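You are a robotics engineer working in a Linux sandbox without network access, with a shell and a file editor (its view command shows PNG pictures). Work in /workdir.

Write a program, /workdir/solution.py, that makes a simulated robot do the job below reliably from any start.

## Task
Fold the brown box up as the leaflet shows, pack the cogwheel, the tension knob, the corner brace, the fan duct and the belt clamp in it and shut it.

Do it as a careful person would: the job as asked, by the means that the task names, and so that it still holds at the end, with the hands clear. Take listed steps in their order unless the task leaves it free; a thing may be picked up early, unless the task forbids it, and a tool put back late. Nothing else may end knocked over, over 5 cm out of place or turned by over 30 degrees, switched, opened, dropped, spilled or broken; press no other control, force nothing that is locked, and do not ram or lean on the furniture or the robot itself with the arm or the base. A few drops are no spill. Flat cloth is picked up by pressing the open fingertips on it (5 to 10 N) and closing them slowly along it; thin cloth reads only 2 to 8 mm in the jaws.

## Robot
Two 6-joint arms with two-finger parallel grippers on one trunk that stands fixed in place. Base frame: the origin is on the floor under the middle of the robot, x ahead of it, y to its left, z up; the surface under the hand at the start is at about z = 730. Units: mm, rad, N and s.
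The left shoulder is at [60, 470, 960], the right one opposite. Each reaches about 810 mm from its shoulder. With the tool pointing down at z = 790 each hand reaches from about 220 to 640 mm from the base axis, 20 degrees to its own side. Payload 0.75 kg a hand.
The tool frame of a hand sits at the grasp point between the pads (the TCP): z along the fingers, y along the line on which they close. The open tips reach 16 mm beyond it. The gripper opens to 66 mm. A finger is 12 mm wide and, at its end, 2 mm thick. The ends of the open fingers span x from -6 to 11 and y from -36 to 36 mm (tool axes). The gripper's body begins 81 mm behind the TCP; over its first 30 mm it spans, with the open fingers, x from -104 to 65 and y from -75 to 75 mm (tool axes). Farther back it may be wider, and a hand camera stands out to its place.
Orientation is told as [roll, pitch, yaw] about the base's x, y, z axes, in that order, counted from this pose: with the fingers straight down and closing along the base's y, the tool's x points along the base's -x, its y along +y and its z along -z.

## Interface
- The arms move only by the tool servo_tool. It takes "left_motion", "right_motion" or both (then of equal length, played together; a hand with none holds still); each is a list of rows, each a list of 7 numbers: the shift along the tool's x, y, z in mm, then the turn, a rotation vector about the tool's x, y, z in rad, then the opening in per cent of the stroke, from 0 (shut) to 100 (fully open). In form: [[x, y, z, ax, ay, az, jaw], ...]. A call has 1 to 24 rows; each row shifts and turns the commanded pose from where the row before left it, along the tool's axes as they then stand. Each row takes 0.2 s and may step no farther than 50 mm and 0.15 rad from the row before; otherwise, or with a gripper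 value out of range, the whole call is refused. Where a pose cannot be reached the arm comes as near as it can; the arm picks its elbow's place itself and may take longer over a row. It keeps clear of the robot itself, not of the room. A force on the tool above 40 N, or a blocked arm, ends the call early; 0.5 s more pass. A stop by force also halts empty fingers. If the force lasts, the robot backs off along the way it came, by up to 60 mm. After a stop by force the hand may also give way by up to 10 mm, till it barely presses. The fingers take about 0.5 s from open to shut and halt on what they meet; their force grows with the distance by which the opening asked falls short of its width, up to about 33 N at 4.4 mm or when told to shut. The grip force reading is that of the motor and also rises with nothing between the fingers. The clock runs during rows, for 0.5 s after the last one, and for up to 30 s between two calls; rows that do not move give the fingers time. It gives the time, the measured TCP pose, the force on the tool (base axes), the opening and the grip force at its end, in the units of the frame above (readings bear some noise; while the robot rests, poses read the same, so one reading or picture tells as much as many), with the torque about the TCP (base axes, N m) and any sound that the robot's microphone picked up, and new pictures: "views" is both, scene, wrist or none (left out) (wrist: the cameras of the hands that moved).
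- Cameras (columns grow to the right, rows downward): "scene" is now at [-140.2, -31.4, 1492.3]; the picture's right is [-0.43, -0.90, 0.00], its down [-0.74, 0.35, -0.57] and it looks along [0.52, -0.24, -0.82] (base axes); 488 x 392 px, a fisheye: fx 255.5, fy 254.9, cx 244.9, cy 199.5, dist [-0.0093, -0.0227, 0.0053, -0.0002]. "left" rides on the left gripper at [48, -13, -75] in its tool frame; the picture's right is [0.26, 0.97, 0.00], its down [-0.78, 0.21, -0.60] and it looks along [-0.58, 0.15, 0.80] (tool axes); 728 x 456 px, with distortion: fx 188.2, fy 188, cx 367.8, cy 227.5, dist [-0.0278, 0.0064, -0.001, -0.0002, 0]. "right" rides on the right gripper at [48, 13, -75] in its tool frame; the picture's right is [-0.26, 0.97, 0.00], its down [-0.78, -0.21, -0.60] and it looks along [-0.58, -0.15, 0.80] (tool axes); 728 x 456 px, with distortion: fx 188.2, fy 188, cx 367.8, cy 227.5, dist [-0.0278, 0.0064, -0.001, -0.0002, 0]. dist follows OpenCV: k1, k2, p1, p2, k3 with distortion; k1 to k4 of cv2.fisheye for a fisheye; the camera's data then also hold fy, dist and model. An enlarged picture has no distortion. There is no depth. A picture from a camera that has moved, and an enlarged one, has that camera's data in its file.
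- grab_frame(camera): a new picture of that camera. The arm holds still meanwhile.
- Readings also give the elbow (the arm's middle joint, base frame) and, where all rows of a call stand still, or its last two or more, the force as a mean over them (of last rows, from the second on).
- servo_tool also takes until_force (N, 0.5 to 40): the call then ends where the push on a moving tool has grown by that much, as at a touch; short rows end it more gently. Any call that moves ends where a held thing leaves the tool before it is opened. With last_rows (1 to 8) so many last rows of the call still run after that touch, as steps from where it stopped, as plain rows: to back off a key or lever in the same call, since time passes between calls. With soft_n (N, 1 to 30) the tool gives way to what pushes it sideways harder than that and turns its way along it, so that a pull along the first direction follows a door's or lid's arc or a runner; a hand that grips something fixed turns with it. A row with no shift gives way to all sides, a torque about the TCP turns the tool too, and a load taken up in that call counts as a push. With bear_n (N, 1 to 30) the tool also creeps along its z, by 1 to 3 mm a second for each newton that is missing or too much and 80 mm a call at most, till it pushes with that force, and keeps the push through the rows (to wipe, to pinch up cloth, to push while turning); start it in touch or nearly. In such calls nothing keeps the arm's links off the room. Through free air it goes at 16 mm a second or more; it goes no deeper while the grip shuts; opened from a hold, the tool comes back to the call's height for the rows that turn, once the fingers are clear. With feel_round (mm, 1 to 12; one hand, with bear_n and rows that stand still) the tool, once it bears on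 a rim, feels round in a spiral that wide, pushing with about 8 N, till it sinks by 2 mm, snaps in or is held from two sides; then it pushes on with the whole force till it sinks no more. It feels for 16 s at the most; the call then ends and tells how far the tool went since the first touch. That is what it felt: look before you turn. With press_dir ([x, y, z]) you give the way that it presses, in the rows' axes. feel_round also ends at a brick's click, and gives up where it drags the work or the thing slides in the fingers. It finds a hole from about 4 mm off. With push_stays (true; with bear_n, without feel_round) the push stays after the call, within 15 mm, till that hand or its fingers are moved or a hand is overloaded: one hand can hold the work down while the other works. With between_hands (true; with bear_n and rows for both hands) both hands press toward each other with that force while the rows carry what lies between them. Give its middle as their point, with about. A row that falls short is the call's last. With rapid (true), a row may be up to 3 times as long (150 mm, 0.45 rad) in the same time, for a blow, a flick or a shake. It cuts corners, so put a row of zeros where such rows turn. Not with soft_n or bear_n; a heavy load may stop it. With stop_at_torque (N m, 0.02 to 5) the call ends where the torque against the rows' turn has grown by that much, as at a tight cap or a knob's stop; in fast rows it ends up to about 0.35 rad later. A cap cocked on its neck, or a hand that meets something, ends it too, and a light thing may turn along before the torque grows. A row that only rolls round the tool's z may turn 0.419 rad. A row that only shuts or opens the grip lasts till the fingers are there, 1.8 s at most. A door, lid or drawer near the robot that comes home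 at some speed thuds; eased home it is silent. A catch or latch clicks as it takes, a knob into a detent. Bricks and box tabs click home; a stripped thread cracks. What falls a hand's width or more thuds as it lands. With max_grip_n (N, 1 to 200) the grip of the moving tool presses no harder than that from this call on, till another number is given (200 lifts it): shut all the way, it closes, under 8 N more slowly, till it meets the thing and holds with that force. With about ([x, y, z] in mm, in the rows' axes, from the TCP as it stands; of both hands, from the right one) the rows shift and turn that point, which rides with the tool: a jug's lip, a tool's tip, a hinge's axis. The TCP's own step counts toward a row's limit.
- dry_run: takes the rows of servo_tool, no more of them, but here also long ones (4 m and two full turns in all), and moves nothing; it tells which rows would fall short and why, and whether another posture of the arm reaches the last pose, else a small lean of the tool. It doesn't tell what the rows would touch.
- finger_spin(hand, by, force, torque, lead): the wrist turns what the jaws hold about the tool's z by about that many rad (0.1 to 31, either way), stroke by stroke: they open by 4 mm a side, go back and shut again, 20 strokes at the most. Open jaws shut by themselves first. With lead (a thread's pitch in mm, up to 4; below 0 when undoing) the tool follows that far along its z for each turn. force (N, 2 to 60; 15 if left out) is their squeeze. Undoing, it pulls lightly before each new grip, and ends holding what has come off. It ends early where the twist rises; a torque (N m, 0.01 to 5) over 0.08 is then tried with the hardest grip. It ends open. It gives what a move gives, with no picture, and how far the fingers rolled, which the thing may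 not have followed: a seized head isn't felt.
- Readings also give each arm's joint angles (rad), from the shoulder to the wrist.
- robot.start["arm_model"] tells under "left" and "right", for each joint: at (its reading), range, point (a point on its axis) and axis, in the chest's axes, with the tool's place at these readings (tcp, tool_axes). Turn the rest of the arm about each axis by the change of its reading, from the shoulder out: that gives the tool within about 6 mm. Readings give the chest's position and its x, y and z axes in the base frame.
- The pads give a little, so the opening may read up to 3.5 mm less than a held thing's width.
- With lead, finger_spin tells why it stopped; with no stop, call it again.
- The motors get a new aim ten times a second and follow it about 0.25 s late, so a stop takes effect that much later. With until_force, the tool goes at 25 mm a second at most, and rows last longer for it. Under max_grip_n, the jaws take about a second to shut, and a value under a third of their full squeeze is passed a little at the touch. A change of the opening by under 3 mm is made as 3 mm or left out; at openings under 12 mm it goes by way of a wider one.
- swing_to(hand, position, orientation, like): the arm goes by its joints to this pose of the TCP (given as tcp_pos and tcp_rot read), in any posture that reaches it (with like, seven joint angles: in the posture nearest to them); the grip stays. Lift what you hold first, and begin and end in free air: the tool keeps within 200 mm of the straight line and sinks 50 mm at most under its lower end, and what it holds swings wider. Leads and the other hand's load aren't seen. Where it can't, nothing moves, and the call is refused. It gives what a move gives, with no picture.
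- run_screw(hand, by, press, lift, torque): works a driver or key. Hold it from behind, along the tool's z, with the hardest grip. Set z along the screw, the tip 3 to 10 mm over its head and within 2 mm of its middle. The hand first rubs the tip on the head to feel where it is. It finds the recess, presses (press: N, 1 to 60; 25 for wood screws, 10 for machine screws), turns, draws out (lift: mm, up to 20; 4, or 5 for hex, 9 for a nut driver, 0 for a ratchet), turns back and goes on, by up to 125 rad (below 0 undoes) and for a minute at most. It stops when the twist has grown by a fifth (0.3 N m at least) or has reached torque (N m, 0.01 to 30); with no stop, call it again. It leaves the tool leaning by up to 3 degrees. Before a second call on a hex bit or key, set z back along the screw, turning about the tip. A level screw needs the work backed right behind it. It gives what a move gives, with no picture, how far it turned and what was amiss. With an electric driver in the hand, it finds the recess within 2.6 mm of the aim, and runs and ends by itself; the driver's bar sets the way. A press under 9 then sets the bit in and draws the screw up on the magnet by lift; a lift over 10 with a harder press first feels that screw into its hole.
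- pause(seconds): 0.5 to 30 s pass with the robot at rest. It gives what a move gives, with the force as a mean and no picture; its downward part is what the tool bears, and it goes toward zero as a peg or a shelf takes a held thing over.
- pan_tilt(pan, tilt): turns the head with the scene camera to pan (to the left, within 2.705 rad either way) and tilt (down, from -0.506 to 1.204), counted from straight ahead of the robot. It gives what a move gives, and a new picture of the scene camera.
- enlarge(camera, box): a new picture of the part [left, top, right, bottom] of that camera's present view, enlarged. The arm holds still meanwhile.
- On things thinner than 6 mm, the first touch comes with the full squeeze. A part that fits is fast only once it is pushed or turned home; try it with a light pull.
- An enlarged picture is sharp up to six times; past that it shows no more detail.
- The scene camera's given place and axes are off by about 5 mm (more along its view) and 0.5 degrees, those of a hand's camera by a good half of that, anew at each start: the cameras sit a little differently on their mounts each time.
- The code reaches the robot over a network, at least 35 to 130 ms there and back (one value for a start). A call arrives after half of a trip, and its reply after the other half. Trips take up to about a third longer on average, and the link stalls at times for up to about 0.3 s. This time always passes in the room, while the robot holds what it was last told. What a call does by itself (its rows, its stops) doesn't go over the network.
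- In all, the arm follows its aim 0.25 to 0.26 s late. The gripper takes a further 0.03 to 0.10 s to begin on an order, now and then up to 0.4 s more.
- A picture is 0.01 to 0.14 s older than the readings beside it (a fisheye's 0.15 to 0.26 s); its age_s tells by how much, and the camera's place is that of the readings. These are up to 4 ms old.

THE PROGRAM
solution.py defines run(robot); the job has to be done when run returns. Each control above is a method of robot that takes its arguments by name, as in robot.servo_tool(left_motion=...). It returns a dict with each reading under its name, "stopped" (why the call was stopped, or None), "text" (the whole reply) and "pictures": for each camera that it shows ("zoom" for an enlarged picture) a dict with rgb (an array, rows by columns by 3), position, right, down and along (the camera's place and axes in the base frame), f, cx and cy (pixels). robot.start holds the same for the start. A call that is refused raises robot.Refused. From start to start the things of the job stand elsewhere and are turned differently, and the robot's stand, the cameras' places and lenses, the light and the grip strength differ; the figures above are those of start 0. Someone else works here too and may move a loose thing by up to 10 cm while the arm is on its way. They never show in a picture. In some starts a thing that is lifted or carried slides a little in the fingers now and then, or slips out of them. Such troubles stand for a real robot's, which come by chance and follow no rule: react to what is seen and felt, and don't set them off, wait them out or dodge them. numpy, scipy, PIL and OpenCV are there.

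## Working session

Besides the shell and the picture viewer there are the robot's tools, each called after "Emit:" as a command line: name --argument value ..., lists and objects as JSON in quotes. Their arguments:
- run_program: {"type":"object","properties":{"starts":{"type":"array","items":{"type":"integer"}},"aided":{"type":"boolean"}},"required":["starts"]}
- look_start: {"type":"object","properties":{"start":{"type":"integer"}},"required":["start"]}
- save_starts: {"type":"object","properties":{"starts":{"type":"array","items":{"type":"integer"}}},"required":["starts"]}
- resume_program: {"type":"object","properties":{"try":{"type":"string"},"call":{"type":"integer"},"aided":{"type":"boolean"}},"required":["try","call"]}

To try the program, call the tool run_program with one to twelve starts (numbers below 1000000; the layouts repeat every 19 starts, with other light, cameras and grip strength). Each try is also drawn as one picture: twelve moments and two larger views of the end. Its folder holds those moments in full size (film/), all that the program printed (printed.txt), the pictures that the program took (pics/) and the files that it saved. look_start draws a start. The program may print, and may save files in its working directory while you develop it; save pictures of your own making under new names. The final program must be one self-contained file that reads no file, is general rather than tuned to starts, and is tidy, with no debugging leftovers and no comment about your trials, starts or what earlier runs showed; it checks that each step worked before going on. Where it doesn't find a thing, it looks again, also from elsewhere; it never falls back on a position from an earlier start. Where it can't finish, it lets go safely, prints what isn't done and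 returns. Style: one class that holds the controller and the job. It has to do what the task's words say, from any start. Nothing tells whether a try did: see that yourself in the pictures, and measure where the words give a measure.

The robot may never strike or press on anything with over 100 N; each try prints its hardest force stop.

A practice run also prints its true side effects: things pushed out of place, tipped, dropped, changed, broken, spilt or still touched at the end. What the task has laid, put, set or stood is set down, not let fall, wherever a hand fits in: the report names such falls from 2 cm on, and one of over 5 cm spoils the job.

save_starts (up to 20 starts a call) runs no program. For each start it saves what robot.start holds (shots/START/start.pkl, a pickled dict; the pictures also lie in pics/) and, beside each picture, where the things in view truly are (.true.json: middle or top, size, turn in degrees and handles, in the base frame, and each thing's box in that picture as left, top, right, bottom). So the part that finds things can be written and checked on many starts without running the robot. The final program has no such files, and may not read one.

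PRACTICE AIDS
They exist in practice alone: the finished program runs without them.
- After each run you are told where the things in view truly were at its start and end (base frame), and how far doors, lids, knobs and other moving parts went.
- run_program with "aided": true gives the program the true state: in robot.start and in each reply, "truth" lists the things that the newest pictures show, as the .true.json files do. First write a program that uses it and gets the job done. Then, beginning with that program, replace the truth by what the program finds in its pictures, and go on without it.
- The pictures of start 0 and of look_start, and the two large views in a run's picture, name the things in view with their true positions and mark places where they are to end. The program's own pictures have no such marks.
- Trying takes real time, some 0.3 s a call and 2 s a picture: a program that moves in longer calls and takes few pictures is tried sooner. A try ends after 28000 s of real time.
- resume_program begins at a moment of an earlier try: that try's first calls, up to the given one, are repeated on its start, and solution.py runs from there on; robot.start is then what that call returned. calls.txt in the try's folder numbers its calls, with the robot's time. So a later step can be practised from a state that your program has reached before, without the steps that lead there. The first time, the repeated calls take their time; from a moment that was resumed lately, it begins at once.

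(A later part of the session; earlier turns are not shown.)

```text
truly, at the start (base frame, mm): brown box middle [322.0, -258.0, 731.0], turned 178.0 degrees; cogwheel middle [554.0, -8.0, 738.0], turned -63.0 degrees; brown box inside top [322.0, -260.0, 733.0], turned 178.0 degrees; tension knob middle [479.0, -78.0, 738.0], turned -48.0 degrees; corner brace middle [273.0, 19.0, 739.0], turned 77.0 degrees; fan duct middle [431.0, 52.0, 738.0], turned -5.0 degrees; belt clamp middle [350.0, 6.0, 738.0], turned -32.0 degrees; brown box left side middle [431.0, -262.0, 731.0], turned to 0.0 degrees (shut 90.0, open 0.0); brown box left back ear middle [426.0, -366.0, 731.0], turned to 0.0 degrees (shut 90.0, open 0.0); brown box back wall middle [318.0, -362.0, 731.0], turned to -0.0 degrees (shut 90.0, open 0.0); brown box left front ear middle [435.0, -156.0, 731.0], turned to -0.0 degrees (shut 90.0, open 0.0); brown box front wall middle [326.0, -154.0, 731.0], turned to -0.0 degrees (shut 90.0, open 0.0); brown box right side middle [213.0, -254.0, 731.0], turned to -0.0 degrees (shut 90.0, open 0.0); brown box wall top middle [327.0, -128.0, 731.0], turned to -0.0 degrees (shut 90.0, open 0.0); brown box left lid wing middle [413.0, -468.0, 731.0], turned to 0.0 degrees (shut 90.0, open 0.0); brown box lid middle [314.0, -461.0, 731.0], turned to -0.0 degrees (shut 90.0, open 0.0)
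truly, at the end (base frame, mm): brown box middle [336.0, -13.0, 731.0], turned -179.0 degrees; brown box inside top [336.0, -14.0, 733.0], turned -179.0 degrees; lift base middle [360.0, 460.0, 755.0], turned -90.0 degrees; top bridge middle [220.0, 460.0, 738.0], turned -88.0 degrees; bed plate middle [265.0, 295.0, 734.0], turned -94.0 degrees; bed arm middle [432.0, 274.0, 744.0], turned -88.0 degrees; lift motor middle [355.0, 605.0, 760.0], turned -85.0 degrees; lift leaflet middle [639.0, 390.0, 863.0], turned -90.0 degrees; brown box wall top middle [335.0, 105.0, 763.0], turned to 51.5 degrees (shut 90.0, open 0.0); guide rod middle [460.0, 715.0, 820.0], turned -90.0 degrees; brown box inner wall middle [335.0, 86.0, 778.0], turned to 58.1 degrees (shut 90.0, open 0.0); box leaflet middle [666.0, -302.0, 863.0], turned -78.0 degrees; brown box back wall middle [337.0, -95.0, 754.0], turned to 87.1 degrees (shut 90.0, open 0.0); rod holder middle [460.0, 660.0, 745.0], turned -90.0 degrees; brown box right back ear middle [275.0, -92.0, 754.0], turned to 89.3 degrees (shut 90.0, open 0.0); brown box left back ear middle [398.0, -91.0, 754.0], turned to 89.3 degrees (shut 90.0, open 0.0)
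truly, parts that move: brown box left side turns from 90 (shut) to 0 (open) degrees: 0 at the start, 0 to 147.7 on the way, 89 at the end; brown box left back ear turns from 90 (shut) to 0 (open) degrees: 0 at the start, -27.8 to 152.8 on the way, 89.3 at the end; brown box back wall turns from 90 (shut) to 0 (open) degrees: -0 at the start, -0.5 to 90.6 on the way, 87.1 at the end; brown box left front ear turns from 90 (shut) to 0 (open) degrees: -0 at the start, -27.7 to 154.1 on the way, 84.8 at the end; brown box front wall turns from 90 (shut) to 0 (open) degrees: -0 at the start, -0.1 to 91.6 on the way, 37.8 at the end; brown box right side turns from 90 (shut) to 0 (open) degrees: -0 at the start, -0 to 146.7 on the way, 88.6 at the end; brown box wall top turns from 90 (shut) to 0 (open) degrees: -0 at the start, -0 to 98.7 on the way, 51.5 at the end; brown box left lid wing turns from 90 (shut) to 0 (open) degrees: 0 at the start, 0 to 155.7 on the way, 89.8 at the end

start 128: the program ran to its end; ended at 2532 s after 1121 calls; force stops 23, the hardest at 48 N; side effects: none; picture: runs/102_start128/film.png
truly, at the start (base frame, mm): brown box middle [389.0, -227.0, 731.0], turned 146.0 degrees; cogwheel middle [476.0, 40.0, 738.0], turned 91.0 degrees; brown box inside top [388.0, -228.0, 733.0], turned 146.0 degrees; tension knob middle [359.0, -4.0, 738.0], turned -152.0 degrees; corner brace middle [271.0, 124.0, 739.0], turned 155.0 degrees; fan duct middle [378.0, 88.0, 738.0], turned 11.0 degrees; belt clamp middle [370.0, 178.0, 738.0], turned -114.0 degrees; brown box left side middle [480.0, -288.0, 731.0], turned to 0.0 degrees (shut 90.0, open 0.0); brown box left back ear middle [422.0, -373.0, 731.0], turned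 to 0.0 degrees (shut 90.0, open 0.0); brown box left front ear middle [539.0, -199.0, 731.0], turned to -0.0 degrees (shut 90.0, open 0.0); brown box back wall middle [331.0, -313.0, 731.0], turned to -0.0 degrees (shut 90.0, open 0.0); bed spacer middle [340.0, 275.0, 738.0], turned -90.0 degrees; box leaflet middle [668.0, -195.0, 863.0], turned -97.0 degrees; brown box front wall middle [448.0, -140.0, 731.0], turned to -0.0 degrees (shut 90.0, open 0.0); top bearing middle [275.0, 260.0, 735.0], turned -90.0 degrees; brown box wall top middle [462.0, -119.0, 731.0], turned to -0.0 degrees (shut 90.0, open 0.0)
truly, at the end (base frame, mm): brown box middle [337.0, -24.0, 732.0], turned 175.0 degrees; cogwheel middle [499.0, 181.0, 738.0], turned 74.0 degrees; brown box inside top [337.0, -26.0, 733.0], turned 175.0 degrees; tension knob middle [296.0, 203.0, 738.0], turned -129.0 degrees; corner brace middle [440.0, 218.0, 739.0], turned 149.0 degrees; fan duct middle [479.0, 100.0, 738.0], turned 61.0 degrees; belt clamp middle [370.0, 178.0, 738.0], turned -114.0 degrees; brown box left back ear middle [393.0, -112.0, 757.0], turned to 80.9 degrees (shut 90.0, open 0.0); brown box left side middle [426.0, -32.0, 754.0], turned to 83.1 degrees (shut 90.0, open 0.0); brown box back wall middle [327.0, -128.0, 732.0], turned to -0.0 degrees (shut 90.0, open 0.0); brown box inner wall middle [345.0, 62.0, 784.0], turned to 42.4 degrees (shut 90.0, open 0.0); brown box left front ear middle [405.0, 48.0, 757.0], turned to 89.6 degrees (shut 90.0, open 0.0); brown box wall top middle [347.0, 83.0, 771.0], turned to 57.7 degrees (shut 90.0, open 0.0); brown box left lid wing middle [416.0, -239.0, 732.0], turned to 0.4 degrees (shut 90.0, open 0.0); brown box front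 wall middle [346.0, 71.0, 750.0], turned to 52.8 degrees (shut 90.0, open 0.0); brown box lid middle [317.0, -226.0, 731.0], turned to 0.0 degrees (shut 90.0, open 0.0)
truly, parts that move: brown box left side turns from 90 (shut) to 0 (open) degrees: 0 at the start, 0 to 139 on the way, 83.1 at the end; brown box left back ear turns from 90 (shut) to 0 (open) degrees: 0 at the start, -6.7 to 154.1 on the way, 80.9 at the end; brown box left front ear turns from 90 (shut) to 0 (open) degrees: -0 at the start, -6.5 to 153.5 on the way, 89.6 at the end; brown box back wall turns from 90 (shut) to 0 (open) degrees: -0 at the start, -1.1 to 1.2 on the way, -0 at the end; brown box front wall turns from 90 (shut) to 0 (open) degrees: -0 at the start, -0.1 to 91.6 on the way, 52.8 at the end; brown box wall top turns from 90 (shut) to 0 (open) degrees: -0 at the start, -0 to 98.4 on the way, 57.7 at the end; brown box lid turns from 90 (shut) to 0 (open) degrees: -0 at the start, -0.6 to 0.1 on the way, 0 at the end; brown box left lid wing turns from 90 (shut) to 0 (open) degrees: 0 at the start, 0 to 0.5 on the way, 0.4 at the end

start 129: the program ran to its end; ended at 2092 s after 852 calls; force stops 2, the hardest at 52 N; side effects: none; picture: runs/102_start129/film.png
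truly, at the start (base frame, mm): brown box middle [311.0, -186.0, 731.0], turned 172.0 degrees; cogwheel middle [427.0, 52.0, 738.0], turned 23.0 degrees; brown box inside top [310.0, -188.0, 733.0], turned 172.0 degrees; tension knob middle [492.0, -100.0, 738.0], turned 3.0 degrees; corner brace middle [331.0, 64.0, 739.0], turned 176.0 degrees; fan duct middle [285.0, 196.0, 738.0], turned 158.0 degrees; belt clamp middle [230.0, 105.0, 738.0], turned -29.0 degrees; brown box left back ear middle [405.0, -303.0, 731.0], turned to 0.0 degrees (shut 90.0, open 0.0); brown box left side middle [419.0, -200.0, 731.0], turned to 0.0 degrees (shut 90.0, open 0.0); brown box inner wall middle [331.0, -32.0, 731.0], turned to -0.0 degrees (shut 90.0, open 0.0); brown box wall top middle [328.0, -57.0, 731.0], turned to -0.0 degrees (shut 90.0, open 0.0); brown box front wall middle [325.0, -82.0, 731.0], turned to -0.0 degrees (shut 90.0, open 0.0); brown box back wall middle [297.0, -289.0, 731.0], turned to -0.0 degrees (shut 90.0, open 0.0); bed spacer middle [340.0, 275.0, 738.0], turned -90.0 degrees; top bearing middle [275.0, 260.0, 735.0], turned -90.0 degrees; brown box left lid wing middle [382.0, -403.0, 731.0], turned to 0.0 degrees (shut 90.0, open 0.0)
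truly, at the end (base frame, mm): brown box middle [334.0, -10.0, 731.0], turned 179.0 degrees; brown box inside top [334.0, -12.0, 733.0], turned 179.0 degrees; tension knob middle [334.0, -12.0, 741.0], turned 50.0 degrees; bed plate middle [265.0, 345.0, 734.0], turned -94.0 degrees; lift base middle [360.0, 510.0, 755.0], turned -90.0 degrees; bed arm middle [432.0, 324.0, 744.0], turned -88.0 degrees; top bridge middle [220.0, 510.0, 738.0], turned -88.0 degrees; lift leaflet middle [639.0, 440.0, 863.0], turned -90.0 degrees; lift motor middle [355.0, 655.0, 760.0], turned -85.0 degrees; stepper driver middle [285.0, -685.0, 742.0], turned -81.0 degrees; brown box wall top middle [335.0, 69.0, 776.0], turned to 93.9 degrees (shut 90.0, open 0.0); brown box back wall middle [333.0, -93.0, 754.0], turned to 87.3 degrees (shut 90.0, open 0.0); stepper driver middle [225.0, -685.0, 742.0], turned -82.0 degrees; brown box left back ear middle [394.0, -89.0, 754.0], turned to 89.4 degrees (shut 90.0, open 0.0); brown box front wall middle [335.0, 72.0, 754.0], turned to 89.4 degrees (shut 90.0, open 0.0); brown box right front ear middle [277.0, 69.0, 754.0], turned to 89.6 degrees (shut 90.0, open 0.0)
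truly, parts that move: brown box left back ear turns from 90 (shut) to 0 (open) degrees: 0 at the start, -17.4 to 149.1 on the way, 89.4 at the end; brown box left side turns from 90 (shut) to 0 (open) degrees: 0 at the start, 0 to 143.9 on the way, 89.7 at the end; brown box inner wall turns from 90 (shut) to 0 (open) degrees: -0 at the start, -0.1 to 108.3 on the way, 85.2 at the end; brown box wall top turns from 90 (shut) to 0 (open) degrees: -0 at the start, -0 to 98.4 on the way, 93.9 at the end; brown box front wall turns from 90 (shut) to 0 (open) degrees: -0 at the start, -0.1 to 91.7 on the way, 89.4 at the end; brown box back wall turns from 90 (shut) to 0 (open) degrees: -0 at the start, -1.3 to 90.6 on the way, 87.3 at the end; brown box left lid wing turns from 90 (shut) to 0 (open) degrees: 0 at the start, 0 to 155.5 on the way, 88.9 at the end; brown box lid turns from 90 (shut) to 0 (open) degrees: -0 at the start, -0.9 to 94.1 on the way, 94 at the end
```

```bash
cd /workdir; for d in runs/102_*; do echo -n "$d "; tail -n 1 $d/log.txt | python3 -c "
import sys,re
t=sys.stdin.read().strip()
print(re.findall(r\"'(back|lid|flap|wing.|top)': (-?\d+)\",t) if t.startswith('END') else t[:300])"; done
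```

```text
runs/102_start118 [('top', '94'), ('flap', '85'), ('lid', '95'), ('wing+', '89'), ('back', '88'), ('wing-', '89')]
runs/102_start119 [('top', '94'), ('flap', '86'), ('lid', '94'), ('wing+', '89'), ('back', '88'), ('wing-', '94')]
runs/102_start120 FAILED Unfinished('the fan duct is out of reach') ['told:try: f()', 'pack:self.set_aside(name, self.zone(self.box))         ', 'set_aside:raise Unfinished(f"the {name} is out of reach")']
runs/102_start121 [('top', '94'), ('back', '88'), ('wing-', '94'), ('lid', '94'), ('flap', '86'), ('wing+', '89')]
runs/102_start122 [('top', '85'), ('wing+', '89'), ('lid', '94'), ('back', '88'), ('flap', '85'), ('wing-', '93')]
runs/102_start123 [('top', '94'), ('wing-', '90'), ('back', '88'), ('lid', '94'), ('flap', '85'), ('wing+', '88')]
runs/102_start124 [('back', '88'), ('top', '89'), ('lid', '94'), ('wing-', '89'), ('flap', '86'), ('wing+', '88')]
runs/102_start125 [('top', '94'), ('back', '88'), ('lid', '95'), ('flap', '84'), ('wing+', '89'), ('wing-', '93')]
runs/102_start126 FAILED Unfinished('the front wall is not folded') ['attempt:step(*args)', 'told:try: f()', 'fold_front:raise Unfinished("the front wall is not folded")']
runs/102_start127 [('back', '88'), ('top', '52'), ('wing+', '90'), ('lid', '92'), ('wing-', '89'), ('flap', '78')]
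runs/102_start128 FAILED Unfinished('the front wall is not folded') ['attempt:step(*args)', 'told:try: f()', 'fold_front:raise Unfinished("the front wall is not folded")']
runs/102_start129 [('top', '94'), ('back', '88'), ('wing+', '89'), ('lid', '94'), ('flap', '86'), ('wing-', '92')]
```

```bash
cd /workdir; for s in 118 119 120 121 122 123 124 125 126 127 128 129; do ./lgs 102_start$s 6 6 | tr '\n' ' ' | sed -E 's/.*lift_front//; s/>c [a-z ]+//g' | cut -c1-900; echo; done
```

```text
 [54,72,35]true[52,57,48] >roll_front sw8,16w33 :: 771 ['heard: click, click'] sq-1,13w9 st5,14w20 >s [91,90,87]true[89,80,98] >press [90,96,82]  

 >s [50,0,9] >bend_top [52,85,36]true[53,53,11] >roll_front sw9,13w33 :: 352 ['heard: click, click'] sq1,11w9 st4,13w21 [90,87,91]true[89,81,98] >press [89,96,84]  

##### 102_start120  6: >s [45,4,16]true[49,1,10] >bend_top [53,44,27]true[53,58,11] >roll_front sw7,16w33 :: 454 ['heard: click, click'] sq1,12w9 st4,15w21 [90,86,91]true[89,80,99] >press [91,90,88]true[89,94,85]  

##### 102_start121  6: >s [40,9,26]true[46,1,23] >bend_top [51,58,28]true[52,57,23] >roll_front sw9,14w33 !! 419 (left): the held thing left the tool; the commanded pose is now the measured one !! 421 (left): the held thing left the tool; the commanded pose is now the measured one !! 423 (left): the held thing left the tool; the commanded pose is now the measured one STOP roll_front [54,58,37] >roll_front sw7,15w33 :: 467 ['heard: click, click'] sq-1,15w9 st5,17w21 [89,90,89]true[89,80,98] >press [90,94,85]  

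 >s [54,0,1]true[49,1,11] q [74,89,57] >bend_top !! 549 pause stopped (left): 40 N [50,58,31]true[52,53,29] >roll_front sw7,17w33 sq-1,12w9 :: 588 ['heard: click, click'] st4,13w21 [87,91,89]true[90,80,99] >press [89,91,89]true[90,80,99]  

##### 102_start123  6: >s [54,0,5]true[49,1,14] >bend_top [55,47,29]true[52,57,14] >roll_front sw9,15w34 !! 374 (left): the held thing left the tool; the commanded pose is now the measured one !! 375 (left): 40 N !! 377 (left): the held thing left the tool; the commanded pose is now the measured one STOP roll_front [56,58,39] >roll_front sw15,7w33 :: 420 ['heard: click, click'] sq0,13w9 st6,14w21 [90,87,91]true[89,81,98] >press [90,91,89]true[89,94,85]  

##### 102_start124  6: >s [54,0,3]true[48,2,11] >bend_top [54,85,46]true[53,58,14] >roll_front sw8,15w33 :: 396 ['heard: click, click'] sq2,14w9 st6,15w21 [89,96,84]true[89,81,98] >press [90,91,88]  

##### 102_start125  6: >s [50,4,8]true[47,1,19] >bend_top [52,85,45]true[52,57,21] >roll_front sw9,16w33 !! 436 (left): the held thing left the tool; the commanded pose is now the measured one !! 438 (left): the held thing left the tool; the commanded pose is now the measured one !! 441 (left): the held thing left the tool; the commanded pose is now the measured one STOP roll_front [54,58,39] >roll_front sw9,15w33 :: 489 ['heard: click, click'] sq2,9w9 st7,9w21 [89,91,88]true[89,81,98] >press [90,93,85]  

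##### 102_start126  6: >s [49,4,8] >bend_top !! 434 (left): 40 N STOP bend_top [self.over_front(tip, np.interp(swept, (20 >s [51,85,38]true[52,49,11] >roll_front sw8,15w33 !! 475 (left): the held thing left the tool; the commanded pose is now the measured one !! 477 (left): the held thing left the tool; the commanded pose is now the measured one !! 479 (left): the held thing left the tool; the commanded pose is now the measured one STOP roll_front [54,58,41] >roll_front !! 507 (left): 40 N STOP roll_front [54,58,41] >roll_front !! 535 (left): 40 N STOP roll_front [54,58,41] >roll_front !! 563 (left): 40 N STOP roll_front [54,58,41] >roll_front !! 591 (left): 40 N STOP roll_front >s [54,62,37]true[53,57,41] >roll_front !! 627 (left): 40 N STOP roll_front [54,62,36]true[53,57,41] >roll_front !! 655 (left): 40 N STOP roll_front [55,58,41] >roll_front !! 683 (left): 40 N STOP roll_front [54,

##### 102_start127  6: >s [54,4,7]true[49,1,12] q [76,57,61] >bend_top [54,44,33]true[53,58,13] >roll_front sw8,17w34 !! 493 (left): 40 N STOP roll_front [94,50,124]true[90,70,108] >press [93,50,124]true[90,70,107] >press [93,50,124]true[90,70,107] >press [93,50,124]true[90,70,107] q [85,54,84]  

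##### 102_start128  6: >s [54,0,1]true[49,1,12] q [77,88,55] >bend_top [52,85,47]true[53,58,12] >roll_front sw7,14w33 STOP roll_front [52,72,31]true[53,58,43] >roll_front !! 439 (left): 40 N STOP roll_front [51,72,32]true[53,58,43] >roll_front !! 467 (left): 40 N STOP roll_front [52,72,30]true[53,58,43] >roll_front !! 495 (left): 40 N STOP roll_front [53,72,28]true[53,58,41] >roll_front !! 526 (left): 40 N STOP roll_front [52,72,30]true[53,58,42] >roll_front !! 554 (left): 40 N STOP roll_front [52,72,31]true[53,58,43] >roll_front !! 582 (left): 40 N STOP roll_front [52,72,27]true[53,58,38] >roll_front !! 610 (left): 40 N STOP roll_front [51,72,32]true[53,58,43] >roll_front !! 638 (left): 40 N STOP roll_front [51,72,29]true[53,58,39] >roll_front !! 672 (left): 45 N STOP roll_front >s [51,72,30]true[53,58,41] >roll_front !! 708 (left): 40 N STOP roll_front [51,72,28]true[53,58,38] q [96,10

##### 102_start129  6: >s [55,0,1]true[48,1,14] q [83,88,59] >bend_top [49,27,62]true[53,58,14] >roll_front sw7,15w33 :: 464 ['heard: click, click'] sq-0,12w9 st5,13w21 [90,90,88]true[89,82,97] >press [90,91,88]  
```

```bash
cd /workdir; ls; wc -l src/*; cat mkfinal.sh mk2.sh
```

```text
R.pkl
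__pycache__
a1.py
a10.py
a11.py
a12.py
a13.py
a2.py
a3.py
a4.py
a5.py
a6.py
a7.py
a8.py
a9.py
b1.py
c1.py
c2.py
c3.py
c4.py
calfit.pkl
d1.py
d10.py
d11.py
d12.py
d13.py
d14.py
d15.py
d16.py
d17.py
d2.py
d3.py
d4.py
d5.py
d6.py
d7.py
d8.py
d9.py
f1.py
f10.py
f11.py
f12.py
f13.py
f2.py
f3.py
f4.py
f5.py
f6.py
f7.py
f8.py
f9.py
final.py
lay.py
lg
lgs
m2.py
m3.py
m4.py
m5.py
m6.py
mk.sh
mk2.sh
mkfinal.sh
mock0.py
mock1.py
old
pics
plot.py
pr
rp.py
runs
sheet.py
shots
solution.py
src
start0
t2.py
t5.py
tools.py
v
vw.py
    53 src/base.py
   217 src/ctl.py
    67 src/dev.py
   110 src/dev2.py
    28 src/e1.py
    40 src/e2.py
    71 src/find.py
    53 src/fit0.py
   154 src/fold.py
   346 src/head.py
   130 src/job.py
    20 src/lev.py
   104 src/lid.py
    52 src/look.py
    85 src/match.py
   191 src/parts.py
   180 src/roll.py
   189 src/see.py
    33 src/vis.py
    19 src/x1.py
     9 src/x10.py
     5 src/x11.py
     9 src/x12.py
     8 src/x13.py
    35 src/x14.py
    17 src/x15.py
    12 src/x16.py
    33 src/x17.py
     5 src/x18.py
    14 src/x19.py
    21 src/x2.py
     8 src/x20.py
     3 src/x21.py
     4 src/x22.py
     7 src/x23.py
     4 src/x24.py
     2 src/x25.py
    11 src/x26.py
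    10 src/x27.py
     6 src/x28.py
     8 src/x29.py
    23 src/x3.py
    10 src/x30.py
    26 src/x31.py
    10 src/x32.py
    22 src/x33.py
     5 src/x34.py
     8 src/x35.py
    13 src/x36.py
    10 src/x37.py
     4 src/x38.py
    21 src/x4.py
    18 src/x5.py
    28 src/x6.py
    17 src/x7.py
     7 src/x8.py
     8 src/x9.py
    33 src/y1.py
  2636 total
#!/bin/bash
cd /workdir/src
{ cat head.py match.py; echo; cat ctl.py see.py look.py find.py parts.py fold.py roll.py lid.py job.py; printf '\n\ndef run(robot):\n    BoxPacker(robot).run()\n'; } > ../solution.py
cd ..; python3 -m py_compile solution.py && cp solution.py final.py && wc -l solution.py && date
#!/bin/bash
# usage: mk2.sh SECONDS xN.py
./mk.sh $1 head.py match.py ctl.py see.py look.py find.py parts.py fold.py roll.py lid.py job.py dev2.py $2
```

```bash
cd /workdir; cat src/roll.py; diff old/src_ctx15/roll.py src/roll.py
```

```text
    def shift(self, goal):
        """Slides the box to `goal` by its far side wall."""
        hand, push = "right", -3 * Z

        def at(s, style, x=86.5):
            return blend(self.box, goal, s) @ tool_pose(vec(x, 0, 27), -Z, X, style)

        style = self.easiest(hand, lambda style: [at(s, style) for s in (0, 0.5, 1)])
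        T, end = at(0, style), at(1, style)
        self.travel(hand, raised(at(0, style, 92), 60), 50)
        self.move(hand, [(at(0, style, 92), 50)], 80, rest=1)
        self.move(hand, [(T, 24), (T, 0), (T, 0), (T, 0), (T, 0, push)], 40)
        self.move(hand, [(at(s, style), 0, push) for s in np.linspace(0, 1, 5)[1:]], 60, rest=1)
        self.box = goal
        self.move(hand, [(end, 30), (end, 30), (raised(end, 60), 30)], 100)

    def in_box(self, y, z, lean, style=(1, 0), x=0):
        """A pose over the box, closing across it and leaning toward its front."""
        return self.box @ tool_pose(vec(x, y, z), vec(0, -np.sin(lean), -np.cos(lean)), X, style)

    def pin(self, hand, T, gap, force):
        """Sets the fingertips down at T and leaves them pressing."""
        self.travel(hand, raised(T, 70), gap)
        self.move(hand, [(raised(T, 8), gap)], 100)
        self.move(hand, [(T, gap), (T, gap, -force * Z)], 30, rest=3)

    def unpin(self, hand):
        T = self.pose_at(hand, self.aim[hand])
        self.move(hand, [(T, None), (T @ frame(p=-70 * Z), None)], 100)

    def press(self, y, z, force):
        """Presses on the box from above with both fingertips, wide apart."""
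        style = self.easiest("right", lambda style: [self.in_box(y, z + up, 0, style) for up in (0, 70)], tilts=(0, 10, -10, 20, -20))
        self.pin("right", self.in_box(y, z, 0, style), 60, force)
        self.unpin("right")

    def front_crease(self):
        return self.box @ frame(np.array([Y, -X, Z]).T, (0, 81.5, 0))

    @staticmethod
    def on_inner(front, fold, y):
        """(x, z) from the front crease of a point on the inner wall's outer face."""
        return apply(panel_frames(front_angles(front, fold))["inner"], (0, y, 0))[1:] - (81.5, 0)

    def lift_front(self):
        """Gets a finger under the raised edge of the inner wall and bends the front wall up with it."""
        hand, crease, gap = "left", self.front_crease(), 56
        edge = self.on_inner(self.angle("front"), self.angle("inner"), 176)
        arc = [self.on_inner(a * DEG, 22 * DEG, 156) for a in np.linspace(25, 92, 8)]
        style = self.easiest(hand, lambda style: [self.astride(crease, tip, -40 * DEG, gap, style) for tip in (edge, arc[4], arc[-1])])

        def at(tip):
            return self.astride(crease, tip, -40 * DEG, gap, style), gap

        self.pin("right", self.in_box(-40, CARD, -0.5), 8, 24)
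        self.travel(hand, *at((edge[0] + 15, 60)))
        self.move(hand, [at((edge[0] + 10, 8))], rest=1)
        self.move(hand, [at((edge[0] + 8, 1.5)) + (-3 * Z,), at((edge[0] - 0.8 * edge[1] - 2, 1.5))], 25, rest=1)
        self.move(hand, [at((edge[0] - 17, max(22, edge[1] + 5)))], 30)
        self.move(hand, [at(tip) for tip in arc if tip[1] > edge[1]], 40)
        self.now = self.robot.pause(seconds=4)
        self.move(hand, [at(arc[5]), at(arc[3]), at((90, 70)), at((100, 120))], 60)
        self.unpin("right")

    def follow(self, hand, waypoints):
        """Goes through [(pose, gap, push), ...] against a resistance, aiming the farther ahead the more the tool trails."""
        ahead = np.zeros(3)
        for T, gap, push in waypoints:
            for _ in range(3):
                self.move(hand, [(frame(p=ahead) @ T, gap, push)], 30, rest=1)
                missing = apply(T - self.pose(hand), Z * TIP)
                ahead = np.clip(ahead + 0.7 * missing, -9, 9)
                if np.linalg.norm(missing) < 3:
                    break
        return ahead

    def over_front(self, outer, lean, gap, force=0, slant=0):
        """A waypoint with the left fingers across the front wall, the outer tip at (x, z), pushing down and inward."""
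        crease = self.front_crease() @ frame(p=-57 * Y)
        push = -force * (np.cos(slant * DEG) * Z + np.sin(slant * DEG) * crease[:3, 0])
        return self.astride(crease, outer, lean * DEG, gap, (1, 0)), gap, push

    def outer_tip(self):
        return apply(np.linalg.inv(self.front_crease()) @ self.pose("left"), (0, self.now["left_width"] / 2, TIP))[::2]

    def hold_side(self, push):
        """Holds the far side upright with the right hand, which keeps the box in place and stops the front wall."""
        side = self.in_box(-38, 24, -35 * DEG, x=86.5)
        self.travel("right", raised(side, 60), 40)
        self.move("right", [(side, 40)], 80, rest=1)
        self.move("right", [(side, 0), (side, 0), (side, 0), (side, 0, self.box[:3, :3] @ push)], 40)

    def leave_side(self):
        side = self.pose_at("right", self.aim["right"])
        self.move("right", [(side, 0), (side, 30), (side, 30), (side @ frame(p=-110 * Z), 30)], 100)

    def bend_top(self):
        """Sets the front wall upright and bends the inner wall in over its top.

        The fingertip bears close to the double crease, so that the first crease folds even if it is the stiffer one."""
        start, fold, gap = self.angle("front"), self.angle("inner"), 50
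        way = [self.on_inner(a, fold, 143) for a in (start - 16 * DEG, *np.linspace(start, np.pi / 2, 4))]
        self.hold_side(vec(0, 6, -18))
        self.travel("left", *self.over_front(way[0] + (15, 45), -35, gap)[:2])
        self.move("left", [self.over_front(way[0], -35, gap)], 80)
        self.move("left", [self.over_front(tip, -35, gap) for tip in way[1:]], 40, rest=1)
        force, swept = 9, -np.inf
        for _ in range(24):
            tip = self.outer_tip()
            last, swept, radius = swept, np.arctan2(-tip[0], tip[1] - 46.5) / DEG, np.hypot(tip[0], tip[1] - 46.5)
            force += np.interp(swept - last, (3, 12, 25), (2.5, 0, -1.5))
            if swept > 106 or force > 33:
                break
            slant = np.clip(75 - swept - 3 * (radius - 17), 5, 50)
            self.move("left", [self.over_front(tip, np.interp(swept, (20, 100), (-35, 5)), gap, force, slant)], 30, rest=1)
        self.now = self.robot.pause(seconds=8)
        self.move("left", [self.over_front(tip, lean, gap) for tip, lean in (
            (tip, 0), ((-9, 62), -15), ((15, 68), -35), ((35, 77), -35), ((45, 125), -35))], 50)
        self.leave_side()

    def sweep_inner(self):
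        """Sweeps the inner wall down with the inner fingertip; tells how far below its aim the hand had to be sent."""
        start, fold = self.angle("front"), min(self.angle("inner"), 92 * DEG)      # the wall has to rise first

        def at(front, fold, force=0):
            y = np.interp(fold / DEG, (100, 150), (155, 168))
            tip = self.on_inner(front, fold, y) + (2 * max(np.cos(fold), 0), 0)
            outer = self.on_inner(front, 0, 126.6)[0] + np.interp(fold / DEG, (120, 150), (12, 7))
            lean = np.interp((front + fold) / DEG, (90, 180, 244), (-35, -15, -3))
            gap = np.clip((outer - tip[0]) / np.cos(lean * DEG), 14, 62)
            return self.over_front(tip + gap * vec(np.cos(lean * DEG), np.sin(lean * DEG)), lean, gap,
                                   force * 27 / (y - 128), max(90 - fold / DEG, 0))

        first, gap, _ = at(start - 16 * DEG, fold)
        self.travel("left", frame(p=15 * self.box[:3, 1] + 45 * Z) @ first, gap)
        self.move("left", [(first, gap)], 80)
        self.move("left", [at(a, fold) for a in np.linspace(start, np.pi / 2, 4)], 40)
        return self.follow("left", [at(np.pi / 2, b, 8.5) for b in np.linspace(fold, 152 * DEG, 7)[1:]])[2]

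    def squeeze_inner(self, lower):
        """Squeezes the inner wall against the front wall; where its tabs jam on the floor, with a deeper hold."""
        for force in (0, 12, 16, 20):
            with suppress(Stopped):
                if force:
                    self.move("left", [self.over_front((3, 5), 0, 34, force)], 25, rest=3)
                if self.outer_tip()[1] < 10:                         # on the floor the fingertip would catch in a slot
                    self.follow("left", [self.over_front((3, 14), 0, 26)])
                z, push = (max(self.outer_tip()[1], 10), 3) if force else (13 + lower, 6)
                self.move("left", [(self.over_front((1.5, z), 0, 10)[0], 0, -push * Z)], 25, rest=4)
            if self.now["left_width"] < 11:
                z = self.outer_tip()[1]
                if z > 11:
                    self.move("left", [(self.over_front((1.5, min(z, 13)), 0, 10)[0], 0, -19 * Z)], 40, rest=2, grip=11)
                return
        raise Stopped("the inner wall does not close")

    def seat_tabs(self):
        """Rocks the pinch inward, so that the inner fingertip drags the inner wall down till its tabs click home."""
        inner = self.outer_tip() - (9, 0)
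        T, gap, _ = self.over_front(inner + (9, 0), 0, 9)
        for lean in (6, 12, 18, 22):
            across = vec(np.cos(lean * DEG), np.sin(lean * DEG))
            wider = across @ (9, 48 - inner[1])
            rocked = self.over_front(inner + wider * across, lean, wider)[0]
            if self.clicks < 2 and self.joints_for("left", rocked) is not None:
                T, gap = rocked, wider
                self.move("left", [(T, 0, -23 * Z)], 12, rest=4)
        self.move("left", [(T, 0, -4 * Z), (T, gap + 12, -2 * Z)], 20, rest=2)

    def roll_front(self):
        """Rolls the inner wall down with the left hand and gets its tabs into their slots."""
        self.hold_side(vec(0, 0, -10))
        try:
            self.squeeze_inner(self.sweep_inner())
            self.leave_side()
            self.seat_tabs()
        finally:                                                     # the fingers open wide, as the inner wall may spring up
            z = self.outer_tip()[1]
            self.move("left", [self.over_front((8, z + up), 0, STROKE) for up in (6, 70)], 60)
124c124
<         start, fold = self.angle("front"), self.angle("inner")
---
>         start, fold = self.angle("front"), min(self.angle("inner"), 92 * DEG)      # the wall has to rise first
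147c147,149
<                 z, push = (self.outer_tip()[1], 4) if force else (13 + lower, 6)
---
>                 if self.outer_tip()[1] < 10:                         # on the floor the fingertip would catch in a slot
>                     self.follow("left", [self.over_front((3, 14), 0, 26)])
>                 z, push = (max(self.outer_tip()[1], 10), 3) if force else (13 + lower, 6)
150,151c152,154
<                 T = self.over_front((1.5, min(self.outer_tip()[1], 13)), 0, 10)[0]
<                 self.move("left", [(T, 0, -19 * Z)], 40, rest=2, grip=11)
---
>                 z = self.outer_tip()[1]
>                 if z > 11:
>                     self.move("left", [(self.over_front((1.5, min(z, 13)), 0, 10)[0], 0, -19 * Z)], 40, rest=2, grip=11)
166c169
<         self.move("left", [(T, gap + 12, -8 * Z)], 20, rest=2)
---
>         self.move("left", [(T, 0, -4 * Z), (T, gap + 12, -2 * Z)], 20, rest=2)
177c180
<             self.move("left", [self.over_front((8, z + up), 0, STROKE) for up in (4, 70)], 60)
---
>             self.move("left", [self.over_front((8, z + up), 0, STROKE) for up in (6, 70)], 60)
```

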